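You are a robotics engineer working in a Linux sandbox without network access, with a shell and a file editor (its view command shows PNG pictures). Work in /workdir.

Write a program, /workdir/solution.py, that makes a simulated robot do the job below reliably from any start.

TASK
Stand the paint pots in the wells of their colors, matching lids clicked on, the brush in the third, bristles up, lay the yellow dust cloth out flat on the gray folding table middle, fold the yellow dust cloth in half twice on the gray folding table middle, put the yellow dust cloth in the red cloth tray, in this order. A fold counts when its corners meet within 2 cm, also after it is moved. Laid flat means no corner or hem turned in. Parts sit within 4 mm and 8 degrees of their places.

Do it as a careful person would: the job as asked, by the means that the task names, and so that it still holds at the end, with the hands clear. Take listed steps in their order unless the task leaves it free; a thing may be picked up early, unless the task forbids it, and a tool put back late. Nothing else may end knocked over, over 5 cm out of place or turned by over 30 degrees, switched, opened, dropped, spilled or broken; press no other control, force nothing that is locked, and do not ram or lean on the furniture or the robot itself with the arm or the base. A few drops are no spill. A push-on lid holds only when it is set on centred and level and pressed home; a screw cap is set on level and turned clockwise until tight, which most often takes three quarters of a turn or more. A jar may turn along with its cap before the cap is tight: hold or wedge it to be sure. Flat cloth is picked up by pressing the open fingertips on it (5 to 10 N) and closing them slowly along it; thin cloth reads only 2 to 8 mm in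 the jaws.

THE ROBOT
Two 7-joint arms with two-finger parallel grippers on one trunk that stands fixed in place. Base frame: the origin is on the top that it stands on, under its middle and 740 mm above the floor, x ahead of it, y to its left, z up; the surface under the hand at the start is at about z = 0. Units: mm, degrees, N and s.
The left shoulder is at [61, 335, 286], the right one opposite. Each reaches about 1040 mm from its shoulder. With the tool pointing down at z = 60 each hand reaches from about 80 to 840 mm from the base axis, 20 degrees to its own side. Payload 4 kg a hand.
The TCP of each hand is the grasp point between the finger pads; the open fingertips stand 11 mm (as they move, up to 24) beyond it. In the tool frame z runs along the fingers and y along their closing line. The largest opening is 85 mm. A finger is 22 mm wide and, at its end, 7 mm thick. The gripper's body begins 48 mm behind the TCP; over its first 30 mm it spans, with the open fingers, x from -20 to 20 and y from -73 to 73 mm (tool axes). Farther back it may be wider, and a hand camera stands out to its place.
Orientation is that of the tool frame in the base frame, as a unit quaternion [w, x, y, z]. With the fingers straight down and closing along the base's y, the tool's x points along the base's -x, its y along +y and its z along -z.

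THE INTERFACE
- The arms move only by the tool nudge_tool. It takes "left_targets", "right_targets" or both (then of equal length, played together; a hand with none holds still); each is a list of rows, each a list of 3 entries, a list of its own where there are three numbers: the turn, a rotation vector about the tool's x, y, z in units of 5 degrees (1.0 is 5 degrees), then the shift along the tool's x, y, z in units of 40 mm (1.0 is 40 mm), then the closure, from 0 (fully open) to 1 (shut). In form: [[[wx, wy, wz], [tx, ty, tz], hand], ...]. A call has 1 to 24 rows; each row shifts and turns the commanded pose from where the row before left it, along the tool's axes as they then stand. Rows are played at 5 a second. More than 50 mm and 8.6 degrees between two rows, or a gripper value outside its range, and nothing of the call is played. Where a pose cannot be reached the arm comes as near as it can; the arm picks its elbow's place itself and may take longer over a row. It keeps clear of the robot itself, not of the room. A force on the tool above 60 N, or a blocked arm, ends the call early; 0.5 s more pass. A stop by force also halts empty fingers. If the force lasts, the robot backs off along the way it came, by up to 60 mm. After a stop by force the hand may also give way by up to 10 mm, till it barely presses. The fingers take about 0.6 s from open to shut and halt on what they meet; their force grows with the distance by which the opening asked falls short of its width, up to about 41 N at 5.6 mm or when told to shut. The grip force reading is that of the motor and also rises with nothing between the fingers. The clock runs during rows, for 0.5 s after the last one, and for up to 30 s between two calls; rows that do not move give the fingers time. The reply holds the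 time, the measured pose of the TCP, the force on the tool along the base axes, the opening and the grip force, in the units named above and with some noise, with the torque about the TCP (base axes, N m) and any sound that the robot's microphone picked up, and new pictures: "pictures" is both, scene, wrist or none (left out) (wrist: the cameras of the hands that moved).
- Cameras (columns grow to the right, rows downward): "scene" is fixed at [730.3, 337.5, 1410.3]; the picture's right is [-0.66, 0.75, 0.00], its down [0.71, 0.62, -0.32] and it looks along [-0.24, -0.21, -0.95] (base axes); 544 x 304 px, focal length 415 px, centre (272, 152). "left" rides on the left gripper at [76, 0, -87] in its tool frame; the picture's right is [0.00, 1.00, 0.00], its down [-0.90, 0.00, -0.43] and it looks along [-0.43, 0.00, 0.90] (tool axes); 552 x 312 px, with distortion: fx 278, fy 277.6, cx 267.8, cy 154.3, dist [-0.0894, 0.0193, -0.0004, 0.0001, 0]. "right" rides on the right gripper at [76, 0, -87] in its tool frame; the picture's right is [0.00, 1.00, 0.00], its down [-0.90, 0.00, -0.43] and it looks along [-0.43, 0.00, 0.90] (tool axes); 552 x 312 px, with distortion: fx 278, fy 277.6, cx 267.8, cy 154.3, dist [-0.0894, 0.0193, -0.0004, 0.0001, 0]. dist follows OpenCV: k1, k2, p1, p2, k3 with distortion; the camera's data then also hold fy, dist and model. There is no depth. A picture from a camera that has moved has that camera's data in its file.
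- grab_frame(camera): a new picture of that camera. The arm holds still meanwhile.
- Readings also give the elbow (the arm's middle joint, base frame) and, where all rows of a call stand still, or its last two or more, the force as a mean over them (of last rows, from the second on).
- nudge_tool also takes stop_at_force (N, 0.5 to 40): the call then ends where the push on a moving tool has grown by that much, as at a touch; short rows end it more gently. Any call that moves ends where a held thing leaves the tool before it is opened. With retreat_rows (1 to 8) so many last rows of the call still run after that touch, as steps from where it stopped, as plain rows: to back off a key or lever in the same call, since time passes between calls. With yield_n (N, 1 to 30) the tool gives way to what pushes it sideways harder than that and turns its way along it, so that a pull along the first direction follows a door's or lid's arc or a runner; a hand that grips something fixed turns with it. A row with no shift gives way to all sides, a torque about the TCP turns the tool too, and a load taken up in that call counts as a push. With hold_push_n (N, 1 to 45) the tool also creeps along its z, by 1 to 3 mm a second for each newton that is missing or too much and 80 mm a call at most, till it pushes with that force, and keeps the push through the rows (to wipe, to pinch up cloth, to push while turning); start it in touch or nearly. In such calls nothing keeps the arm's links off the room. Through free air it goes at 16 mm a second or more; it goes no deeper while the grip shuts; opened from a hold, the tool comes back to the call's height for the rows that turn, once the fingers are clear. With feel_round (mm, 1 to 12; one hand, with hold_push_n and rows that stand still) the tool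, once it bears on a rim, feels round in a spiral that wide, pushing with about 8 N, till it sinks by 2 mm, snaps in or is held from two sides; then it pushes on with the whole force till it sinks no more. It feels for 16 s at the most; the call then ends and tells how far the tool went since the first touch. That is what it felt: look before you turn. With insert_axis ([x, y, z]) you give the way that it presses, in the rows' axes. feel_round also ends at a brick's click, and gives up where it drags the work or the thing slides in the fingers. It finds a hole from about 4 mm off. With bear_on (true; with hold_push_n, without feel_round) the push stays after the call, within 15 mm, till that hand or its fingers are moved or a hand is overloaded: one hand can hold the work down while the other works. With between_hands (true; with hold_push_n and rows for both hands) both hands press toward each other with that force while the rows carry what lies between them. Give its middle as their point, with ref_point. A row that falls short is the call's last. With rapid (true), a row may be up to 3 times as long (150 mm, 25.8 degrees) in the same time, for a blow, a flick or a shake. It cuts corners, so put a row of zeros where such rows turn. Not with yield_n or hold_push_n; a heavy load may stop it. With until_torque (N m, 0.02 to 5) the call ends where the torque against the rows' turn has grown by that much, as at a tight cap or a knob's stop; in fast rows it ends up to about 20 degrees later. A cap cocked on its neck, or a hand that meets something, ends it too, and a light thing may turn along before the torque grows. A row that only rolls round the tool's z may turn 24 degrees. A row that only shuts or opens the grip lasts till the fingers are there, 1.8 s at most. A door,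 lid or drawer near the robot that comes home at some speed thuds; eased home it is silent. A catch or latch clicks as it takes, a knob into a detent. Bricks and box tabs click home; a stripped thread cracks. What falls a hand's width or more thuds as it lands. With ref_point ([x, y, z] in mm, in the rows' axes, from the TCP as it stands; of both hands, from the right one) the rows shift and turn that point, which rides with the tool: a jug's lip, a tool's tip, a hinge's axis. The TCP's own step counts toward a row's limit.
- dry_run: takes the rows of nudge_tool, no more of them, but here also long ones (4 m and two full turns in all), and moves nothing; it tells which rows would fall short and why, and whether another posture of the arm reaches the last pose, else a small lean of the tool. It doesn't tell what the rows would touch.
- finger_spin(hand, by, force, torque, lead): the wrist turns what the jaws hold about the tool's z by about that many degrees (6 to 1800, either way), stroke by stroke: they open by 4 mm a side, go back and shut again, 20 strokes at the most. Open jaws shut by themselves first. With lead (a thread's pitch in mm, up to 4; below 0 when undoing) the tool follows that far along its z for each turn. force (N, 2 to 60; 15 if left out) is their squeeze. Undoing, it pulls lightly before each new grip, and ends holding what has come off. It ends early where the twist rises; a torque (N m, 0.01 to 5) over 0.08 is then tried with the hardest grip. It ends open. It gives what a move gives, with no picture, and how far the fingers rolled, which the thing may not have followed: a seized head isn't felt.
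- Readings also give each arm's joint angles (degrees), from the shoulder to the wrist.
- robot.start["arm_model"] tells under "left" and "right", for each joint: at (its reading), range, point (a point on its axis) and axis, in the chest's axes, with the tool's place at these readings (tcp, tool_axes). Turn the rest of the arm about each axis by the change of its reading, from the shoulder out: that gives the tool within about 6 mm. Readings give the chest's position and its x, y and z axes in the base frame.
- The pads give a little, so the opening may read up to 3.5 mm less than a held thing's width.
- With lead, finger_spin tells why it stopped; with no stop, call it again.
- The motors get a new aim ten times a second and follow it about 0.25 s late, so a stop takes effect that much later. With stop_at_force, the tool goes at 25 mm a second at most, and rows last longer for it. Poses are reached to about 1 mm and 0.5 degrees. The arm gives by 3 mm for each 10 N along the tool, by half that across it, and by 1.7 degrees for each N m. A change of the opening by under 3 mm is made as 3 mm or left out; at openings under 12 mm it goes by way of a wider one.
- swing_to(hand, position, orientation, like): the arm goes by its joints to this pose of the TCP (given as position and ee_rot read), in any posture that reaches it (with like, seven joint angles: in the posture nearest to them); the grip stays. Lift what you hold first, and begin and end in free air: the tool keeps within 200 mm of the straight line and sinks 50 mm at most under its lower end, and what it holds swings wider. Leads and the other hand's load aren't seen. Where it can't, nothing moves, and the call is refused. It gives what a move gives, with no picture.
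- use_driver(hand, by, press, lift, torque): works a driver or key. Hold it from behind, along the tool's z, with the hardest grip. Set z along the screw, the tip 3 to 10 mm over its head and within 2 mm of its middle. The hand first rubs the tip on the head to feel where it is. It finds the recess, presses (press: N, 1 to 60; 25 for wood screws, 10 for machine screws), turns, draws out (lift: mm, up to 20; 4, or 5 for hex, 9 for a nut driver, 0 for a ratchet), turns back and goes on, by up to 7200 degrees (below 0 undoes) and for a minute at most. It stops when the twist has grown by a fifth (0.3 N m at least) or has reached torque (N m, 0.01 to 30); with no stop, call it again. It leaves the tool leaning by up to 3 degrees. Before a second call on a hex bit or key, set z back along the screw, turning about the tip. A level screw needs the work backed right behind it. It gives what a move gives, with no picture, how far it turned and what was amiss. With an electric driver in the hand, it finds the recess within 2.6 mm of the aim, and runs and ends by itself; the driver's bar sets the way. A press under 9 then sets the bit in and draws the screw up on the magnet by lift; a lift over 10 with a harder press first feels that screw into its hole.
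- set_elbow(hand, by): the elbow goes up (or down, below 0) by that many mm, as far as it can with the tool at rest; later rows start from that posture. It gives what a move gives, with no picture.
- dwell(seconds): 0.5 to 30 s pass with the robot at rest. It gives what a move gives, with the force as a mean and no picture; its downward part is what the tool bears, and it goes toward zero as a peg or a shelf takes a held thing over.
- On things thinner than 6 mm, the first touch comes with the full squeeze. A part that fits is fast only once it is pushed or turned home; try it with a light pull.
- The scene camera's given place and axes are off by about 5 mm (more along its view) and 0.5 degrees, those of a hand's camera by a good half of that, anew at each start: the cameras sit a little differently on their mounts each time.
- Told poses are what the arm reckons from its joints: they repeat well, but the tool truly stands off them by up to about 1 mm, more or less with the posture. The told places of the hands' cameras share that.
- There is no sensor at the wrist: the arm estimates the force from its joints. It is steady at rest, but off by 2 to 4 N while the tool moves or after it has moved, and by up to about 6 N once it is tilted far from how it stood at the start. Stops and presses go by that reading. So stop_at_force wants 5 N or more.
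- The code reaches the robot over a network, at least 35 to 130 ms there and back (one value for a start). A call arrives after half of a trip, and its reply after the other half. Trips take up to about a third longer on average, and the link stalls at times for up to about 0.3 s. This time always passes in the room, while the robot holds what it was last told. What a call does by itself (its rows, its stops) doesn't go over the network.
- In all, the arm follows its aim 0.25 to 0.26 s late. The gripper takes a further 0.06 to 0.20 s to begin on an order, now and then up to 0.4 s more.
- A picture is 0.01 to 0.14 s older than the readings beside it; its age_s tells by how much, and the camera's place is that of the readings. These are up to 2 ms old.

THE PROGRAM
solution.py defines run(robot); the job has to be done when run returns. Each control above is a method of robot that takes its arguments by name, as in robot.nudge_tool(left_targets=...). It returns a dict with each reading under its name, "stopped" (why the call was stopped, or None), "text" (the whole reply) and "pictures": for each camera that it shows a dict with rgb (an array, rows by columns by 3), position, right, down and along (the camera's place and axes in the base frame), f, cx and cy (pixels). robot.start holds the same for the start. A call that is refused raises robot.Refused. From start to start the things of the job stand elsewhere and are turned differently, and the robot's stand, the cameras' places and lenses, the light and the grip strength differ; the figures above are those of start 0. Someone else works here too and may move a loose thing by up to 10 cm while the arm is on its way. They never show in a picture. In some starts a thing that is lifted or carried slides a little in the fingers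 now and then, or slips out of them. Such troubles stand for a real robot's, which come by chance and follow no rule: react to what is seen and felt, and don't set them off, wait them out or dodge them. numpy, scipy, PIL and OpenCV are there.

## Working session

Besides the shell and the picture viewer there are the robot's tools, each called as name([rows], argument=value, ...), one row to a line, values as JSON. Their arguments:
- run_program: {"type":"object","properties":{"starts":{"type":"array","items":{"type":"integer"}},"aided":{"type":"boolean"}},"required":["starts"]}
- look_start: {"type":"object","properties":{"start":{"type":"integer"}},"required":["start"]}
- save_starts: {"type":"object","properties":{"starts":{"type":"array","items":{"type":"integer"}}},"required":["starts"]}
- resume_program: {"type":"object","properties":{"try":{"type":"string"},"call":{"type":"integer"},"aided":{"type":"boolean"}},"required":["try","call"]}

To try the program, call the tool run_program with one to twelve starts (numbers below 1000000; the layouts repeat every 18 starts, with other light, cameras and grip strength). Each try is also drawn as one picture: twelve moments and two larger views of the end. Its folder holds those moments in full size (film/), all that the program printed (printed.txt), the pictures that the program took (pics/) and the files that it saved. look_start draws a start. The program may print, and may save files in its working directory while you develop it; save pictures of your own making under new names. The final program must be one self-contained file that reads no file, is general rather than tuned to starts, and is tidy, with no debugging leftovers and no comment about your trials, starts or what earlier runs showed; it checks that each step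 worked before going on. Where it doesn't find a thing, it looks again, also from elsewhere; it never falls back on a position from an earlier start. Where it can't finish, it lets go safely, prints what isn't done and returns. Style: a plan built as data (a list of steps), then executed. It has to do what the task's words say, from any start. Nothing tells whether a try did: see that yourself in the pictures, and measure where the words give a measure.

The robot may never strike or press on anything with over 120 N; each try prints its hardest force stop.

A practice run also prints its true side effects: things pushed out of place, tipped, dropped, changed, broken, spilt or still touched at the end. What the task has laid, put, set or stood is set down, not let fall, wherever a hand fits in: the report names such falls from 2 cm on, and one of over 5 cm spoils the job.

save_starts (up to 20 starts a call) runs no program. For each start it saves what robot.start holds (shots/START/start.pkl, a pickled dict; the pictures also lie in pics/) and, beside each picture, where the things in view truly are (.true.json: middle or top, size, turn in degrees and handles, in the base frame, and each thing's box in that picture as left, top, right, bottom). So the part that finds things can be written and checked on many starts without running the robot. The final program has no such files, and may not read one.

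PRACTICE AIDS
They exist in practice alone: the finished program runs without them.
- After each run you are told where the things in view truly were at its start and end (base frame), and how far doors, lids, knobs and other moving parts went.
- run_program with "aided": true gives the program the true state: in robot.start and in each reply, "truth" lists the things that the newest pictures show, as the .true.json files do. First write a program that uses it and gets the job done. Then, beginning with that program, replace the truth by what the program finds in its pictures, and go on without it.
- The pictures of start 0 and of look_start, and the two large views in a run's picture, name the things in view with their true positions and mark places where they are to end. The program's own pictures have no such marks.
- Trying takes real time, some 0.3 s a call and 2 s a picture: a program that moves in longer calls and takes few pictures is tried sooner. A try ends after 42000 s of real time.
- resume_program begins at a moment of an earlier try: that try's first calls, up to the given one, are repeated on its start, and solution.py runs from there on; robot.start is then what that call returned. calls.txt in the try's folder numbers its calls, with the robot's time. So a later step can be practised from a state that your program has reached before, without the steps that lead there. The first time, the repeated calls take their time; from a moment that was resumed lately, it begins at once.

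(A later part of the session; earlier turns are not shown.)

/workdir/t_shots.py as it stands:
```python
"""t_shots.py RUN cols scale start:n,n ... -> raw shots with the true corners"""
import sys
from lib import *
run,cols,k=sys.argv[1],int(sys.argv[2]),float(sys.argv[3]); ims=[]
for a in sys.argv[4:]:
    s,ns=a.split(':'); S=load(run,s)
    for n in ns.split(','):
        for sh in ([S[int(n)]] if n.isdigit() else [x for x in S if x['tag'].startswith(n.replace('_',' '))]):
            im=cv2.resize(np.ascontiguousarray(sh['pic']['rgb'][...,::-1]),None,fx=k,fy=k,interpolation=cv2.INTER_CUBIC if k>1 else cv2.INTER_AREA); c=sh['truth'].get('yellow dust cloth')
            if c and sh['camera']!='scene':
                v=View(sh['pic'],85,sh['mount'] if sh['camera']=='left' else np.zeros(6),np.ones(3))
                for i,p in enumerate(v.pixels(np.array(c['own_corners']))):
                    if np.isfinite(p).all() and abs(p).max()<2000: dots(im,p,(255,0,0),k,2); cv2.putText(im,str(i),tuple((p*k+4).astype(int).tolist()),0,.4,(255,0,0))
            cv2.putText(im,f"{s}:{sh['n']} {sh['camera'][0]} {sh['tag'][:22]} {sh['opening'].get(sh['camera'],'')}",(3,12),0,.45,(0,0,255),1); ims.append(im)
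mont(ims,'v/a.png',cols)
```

View /workdir/v/a.png

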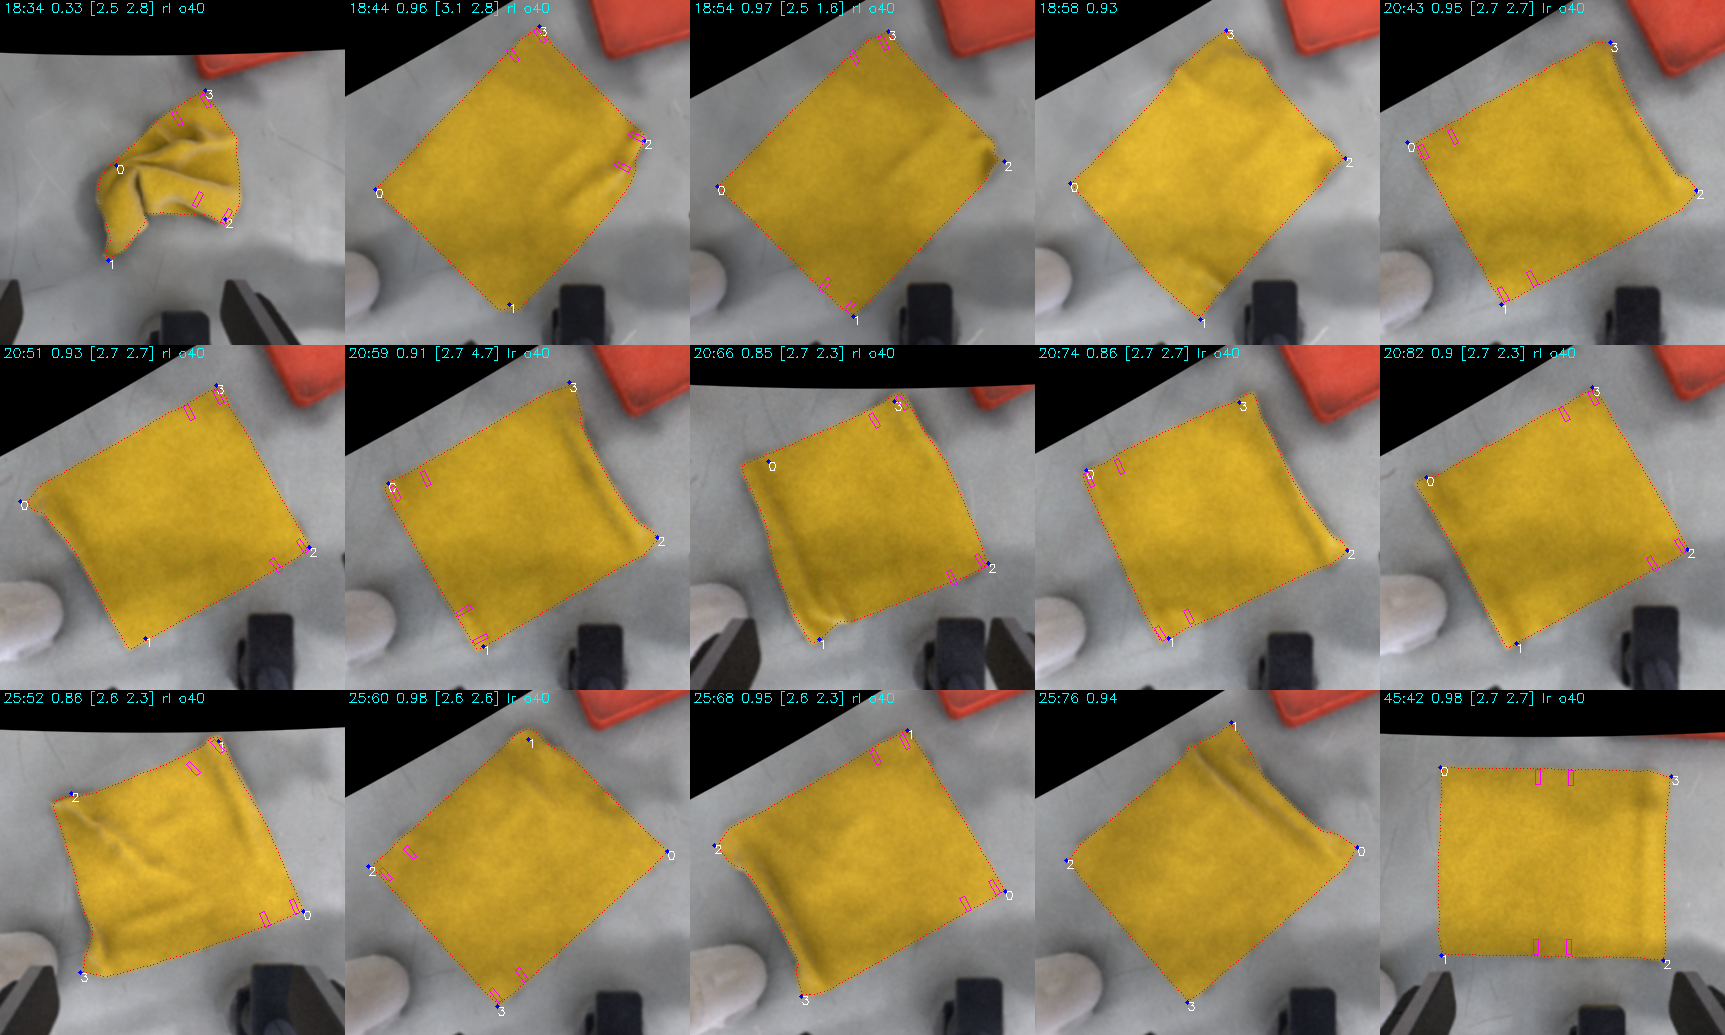

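```bash
cd /workdir && python3 t_seq.py 017 250 1.45 5 22:34,37,46,55,65 41:34,43,52,55,65 29:33,42,53,60,73 34:34,43,53,62,70
```

```text
(no output)
```

View /workdir/v/a.png

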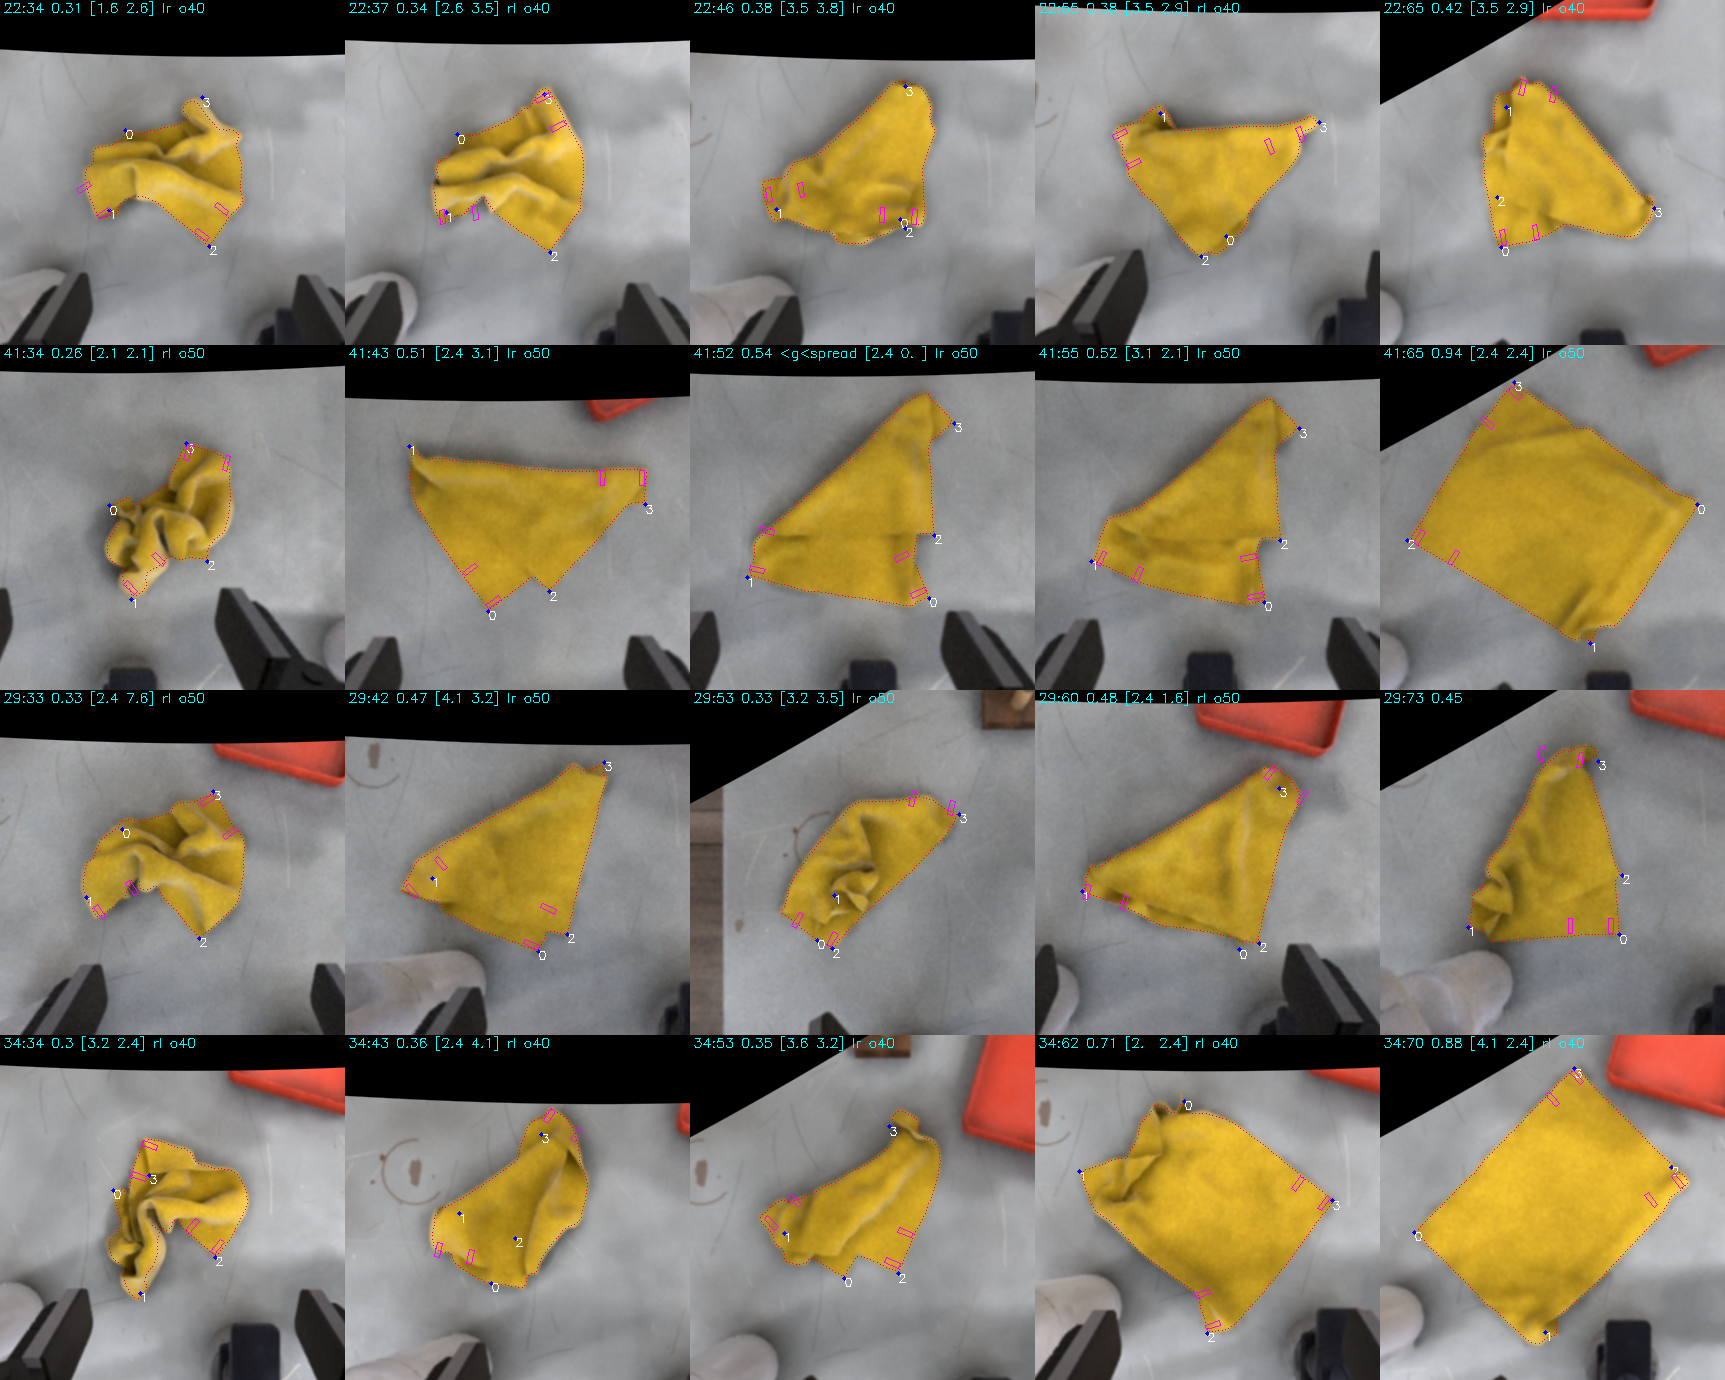

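```bash
cd /workdir && grep -E '^(EV|ev|SHOT (4[2-9]|5|6[0-4]))' runs/017_start45/log.txt | sed -n '/SHOT 42/,/SHOT 64/p' | grep -v '^SHOT [56] ' | cut -c1-170; python3 t_shots.py 017 4 0.8 45:43,45,47,48,49,50,51,52,55,56,57,58,59,60,61,62
```

```text
SHOT 42 look<see<g CLOTH [[395, 221, 1], [123, 219, 1], [115, -103, 1], [382, -114, 1]] open 0.98 top 6.0
EV 213 see share 1.00 sides [-2, 1, -3, 0] worst 7 rough 1.1 | n42 open 0.98 top 6 z [1, 1, 1, 1] 03:335 12:322 01:272 23:267 02:428 13:422
EV 213 plan Hold 1@159 0@166 span 241 cost 8 at [230, 50] course 15 
SHOT 43 pinch CLOTH [[396, 201, 1], [123, 199, 1], [116, -82, 1], [384, -91, 1]] open 0.86 top 42.0
SHOT 44 pinch CLOTH [[396, 201, 1], [123, 199, 1], [116, -82, 1], [384, -91, 1]] open 0.86 top 42.0
EV 228 pinch [2.7 2.7] lr o40 | n44 open 0.86 top 42 z [1, 1, 1, 1] 03:292 12:281 01:273 23:268 02:398 13:390
SHOT 45 glide CLOTH [[187, -105, 2], [120, 161, 1], [115, 166, 3], [182, -96, 3]] open 0.5 top 30.0
SHOT 46 glide CLOTH [[187, -105, 2], [120, 161, 1], [115, 166, 3], [182, -96, 3]] open 0.5 top 30.0
EV 236 glide [2.7, 2.7] | n46 open 0.5 top 30 z [2, 1, 3, 3] 03:10 12:7
SHOT 47 look<see<g CLOTH [[187, -105, 1], [120, 161, 1], [115, 166, 3], [181, -96, 3]] open 0.52 top 14.0
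EV 248 see share 1.04 sides [7, 3, 4, 0] worst 5 rough 1.1 | n47 open 0.52 top 14 z [1, 1, 3, 3] 03:11 12:7
EV 248 plan Hold 3@130 3@198 span 136 cost 7 at [190, 80] course -90 
SHOT 48 pinch CLOTH [[171, -68, 2], [124, 138, 1], [121, 141, 3], [170, -63, 4]] open 0.41 top 49.0
SHOT 49 pinch CLOTH [[171, -68, 2], [124, 138, 1], [121, 141, 3], [170, -63, 4]] open 0.41 top 49.0
EV 263 pinch [4.6 3. ] rl o54 | n49 open 0.41 top 49 z [2, 1, 3, 4] 03:5 12:5
SHOT 50 glide CLOTH [[112, 156, 1], [110, 156, 3], [109, 153, 5], [100, 128, 1]] open 0.24 top 40.0
SHOT 51 glide CLOTH [[112, 156, 1], [110, 156, 3], [110, 153, 5], [100, 128, 1]] open 0.24 top 39.0
EV 270 glide [4.6, 3.0] | n51 open 0.24 top 39 z [1, 3, 5, 1] SPREAD 30
SHOT 52 look<see<g CLOTH [[111, 157, 1], [109, 157, 3], [107, 154, 5], [100, 129, 1]] open 0.27 top 32.0
EV 290 see share 1.11 sides [7, 4, 4, 11] worst 5 rough 1.5 | n52 open 0.27 top 32 z [1, 3, 5, 1] SPREAD 30
SHOT 53 look<stow<execute CLOTH [[111, 157, 1], [109, 157, 3], [107, 154, 5], [100, 129, 1]] open 0.27 top 32.0
EV left the tool drag<g<slide_to_edge
EV 311 drag  
SHOT 54 look<see<g CLOTH [[410, 512, -1], [407, 512, 2], [404, 511, 4], [390, 490, 1]] open 0.27 top 26.0
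EV 315 see share 1.09 sides [2, 7, 5, 6] worst 5 rough 1.3 | n54 open 0.27 top 26 z [-1, 2, 4, 1] SPREAD 30
EV left the tool drag<g<slide_to_edge
EV 326 drag  
SHOT 55 look<see<g CLOTH [[410, 520, -6], [408, 522, 0], [404, 521, 3], [391, 500, 1]] open 0.27 top 26.0
EV 331 see share 1.08 sides [1, 8, 6, 5] worst 5 rough 1.2 | n55 open 0.27 top 26 z [-6, 0, 3, 1] SPREAD 28
SHOT 56 in stow CLOTH [[410, 520, -6], [408, 522, 0], [404, 521, 3], [391, 500, 1]] open 0.27 top 26.0
ev stow [71.4]  | n56 open 0.27 top 26 z [-6, 0, 3, 1] SPREAD 28
SHOT 57 in stow CLOTH [[412, 520, 8], [409, 521, 9], [405, 519, 10], [390, 503, 1]] open 0.27 top 25.0
ev stow [3.0]  | n57 open 0.27 top 25 z [8, 9, 10, 1] SPREAD 29
SHOT 58 in stow CLOTH [[648, -208, 252], [647, -209, 252], [644, -212, 254], [544, -169, 24]] open 0.13 top 254.0
ev stow [2.7]  | n58 open 0.13 top 254 z [252, 252, 254, 24] 12:5 01:1 02:6
SHOT 59 in stow CLOTH [[491, -51, 22], [490, -53, 22], [486, -56, 24], [456, -110, 7]] open 0.27 top 39.0
ev stow [2.7]  | n59 open 0.27 top 39 z [22, 22, 24, 7] 12:5 01:2 23:64 02:7 13:68
SHOT 60 in stow CLOTH [[490, -48, 20], [488, -50, 23], [484, -53, 24], [456, -110, 7]] open 0.27 top 36.0
ev stow [31.9]  | n60 open 0.27 top 36 z [20, 23, 24, 7] 12:5 01:4 23:66 02:9
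SHOT 61 in stow CLOTH [[484, -42, 5], [482, -44, 8], [480, -48, 10], [456, -110, 7]] open 0.28 top 36.0
ev stow [31.9]  | n61 open 0.28 top 36 z [5, 8, 10, 7] 12:5 01:4 23:67 02:9
SHOT 62 look<see<g CLOTH [[484, -42, 5], [482, -44, 8], [480, -48, 10], [456, -110, 7]] open 0.28 top 36.0
EV 364 see share 1.10 sides [-19, 7, 7, 25] worst 12 rough 2.2 | n62 open 0.28 top 36 z [5, 8, 10, 7] 12:5 01:4 23:67 02:9
SHOT 63 pat CLOTH [[474, -23, 5], [471, -25, 8], [468, -29, 9], [445, -92, 7]] open 0.27 top 36.0
EV 382 pat  | n63 open 0.27 top 36 z [5, 8, 9, 7] 12:5 01:5 23:67 02:9
SHOT 64 look<see<g CLOTH [[474, -23, 5], [471, -25, 8], [468, -29, 9], [445, -92, 7]] open 0.27 top 36.0
```

View /workdir/v/a.png

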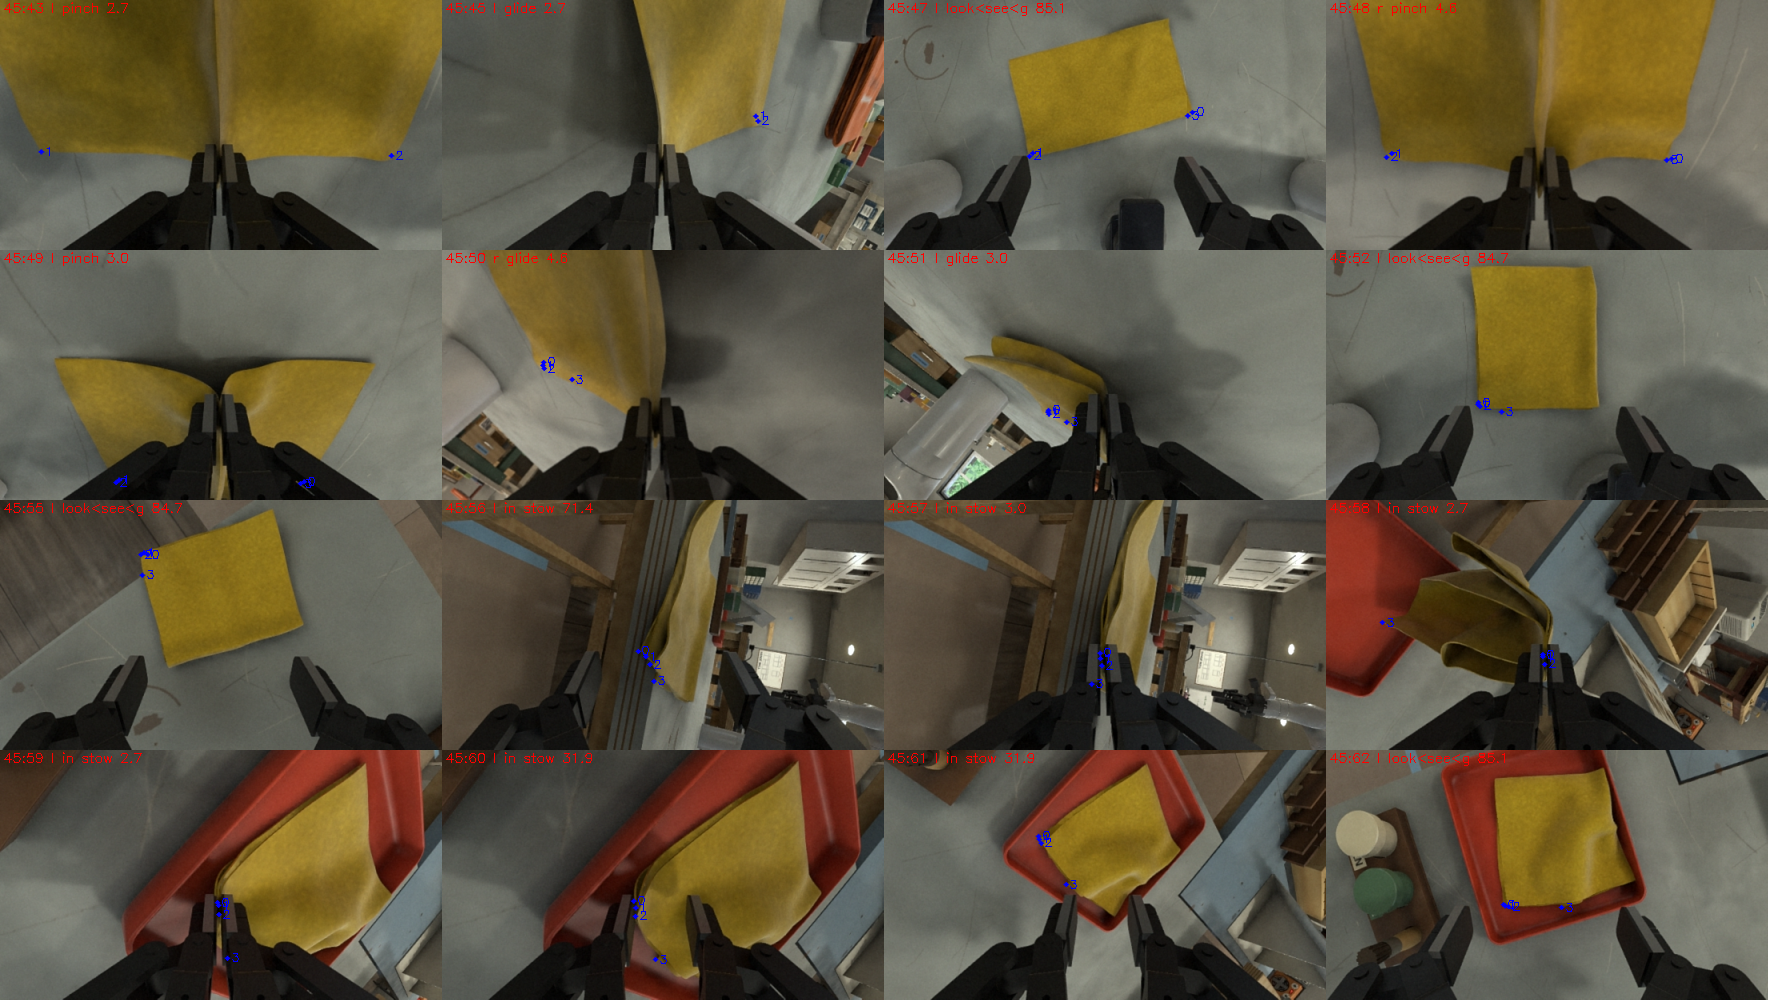

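```bash
cd /workdir && python3 t_shots.py 017 2 1.6 45:50,51,56,58; grep -A40 'EV 263 pinch' runs/017_start45/log.txt | grep -v SHOT | cut -c1-150 | head -24
```

```text
EV 263 pinch [4.6 3. ] rl o54 | n49 open 0.41 top 49 z [2, 1, 3, 4] 03:5 12:5
[267.3] play_out<_outed<glide rows 15 real 35  
     r 117.3 182.4 150.0 0.0 10.4 -1.7 4.6 | err -0.2 0.2 0.4 -0.0 | F 1.5 0.9 0.9 | q 86 38 -6 84 16 61 -99
     l 258.2 179.8 149.9 0.0 -2.4 4.5 3.0 | err -1.0 0.2 0.0 -0.0 | F -1.0 -2.8 -1.4 | q 57 10 20 131 -2 44 -36
[269.9] play_out<_outed<glide rows 10 real 27  
     r 130.2 28.1 40.5 -0.2 -18.5 24.3 4.6 | err 0.9 0.2 1.8 -0.2 | F 4.7 -2.5 -0.6 | q 25 46 -41 136 12 -4 -66
     l 267.7 26.0 34.5 -0.1 -30.5 31.6 3.0 | err -2.1 0.5 -0.7 -0.1 | F -4.7 0.7 1.3 | q 58 61 12 77 -12 88 -43
EV 270 glide [4.6, 3.0] | n51 open 0.24 top 39 z [1, 3, 5, 1] SPREAD 30
[273.6] play_out<_outed<let_go rows 9 real 15  
     r 130.4 -11.1 138.8 0.2 -18.7 24.0 36.1 | err 0.2 0.8 -1.7 0.5 | F -0.9 0.7 -0.9 | q 0 34 -67 136 11 17 -70
     l 269.4 -14.5 135.1 -0.1 -30.5 31.6 36.5 | err 1.7 -0.5 0.6 0.0 | F 1.2 0.8 -1.3 | q 60 56 12 67 -12 103 -47
[277.7] travel<see<g rows 13 real 7  
     l 350.5 429.4 260.3 -0.1 0.0 0.1 36.5 | err 0.5 -0.6 0.3 -0.1 | F 0.6 -1.1 -1.1 | q 8 3 29 113 -1 64 21
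     r 289.5 -271.2 259.3 19.9 -0.3 0.2 36.1 | err -0.5 -1.2 -0.7 -0.1 | F 1.7 1.3 -1.3 | q -67 31 -112 120 29 74 -37
[279.6] ELBOW ASTRAY right [ -67.   31. -112.  120.   29.   74.  -37.] -> [ -91.   13. -114.  121.   12.   66.   -9.]
[283.6] swing_round<travel<see rows 6 real 7  
     l 349.1 430.0 260.4 -0.1 0.1 0.2 36.5 | err -0.9 0.0 0.4 -0.1 | F 0.6 -0.5 -1.7 | q 8 2 29 113 -1 64 21
     r 289.1 -270.2 259.7 19.9 -0.3 0.2 36.1 | err -0.9 -0.2 -0.3 -0.1 | F 1.3 1.5 -1.8 | q -69 -17 -63 120 -17 69 33
[285.3] ELBOW  right [-69. -17. -63. 120. -17.  69.  33.] -> [-43.  -9. -49. 121.  -7.  66.  18.]
[289.1] travel<look<see rows 12 real 7  
     l 114.9 79.5 147.7 0.2 25.9 0.4 84.7 | err 0.2 -0.5 -1.1 0.2 | F 0.8 -1.0 -1.6 | q 93 15 -18 134 39 49 -141
[290.0] look<see<g rows 1 real 1  
     l 114.8 79.6 148.2 0.2 25.7 0.3 84.7 | err 0.1 -0.4 -0.6 0.2 | F 0.3 -0.3 -1.2 | q 92 15 -18 134 39 49 -140
EV 290 see share 1.11 sides [7, 4, 4, 11] worst 5 rough 1.5 | n52 open 0.27 top 32 z [1, 3, 5, 1] SPREAD 30
```

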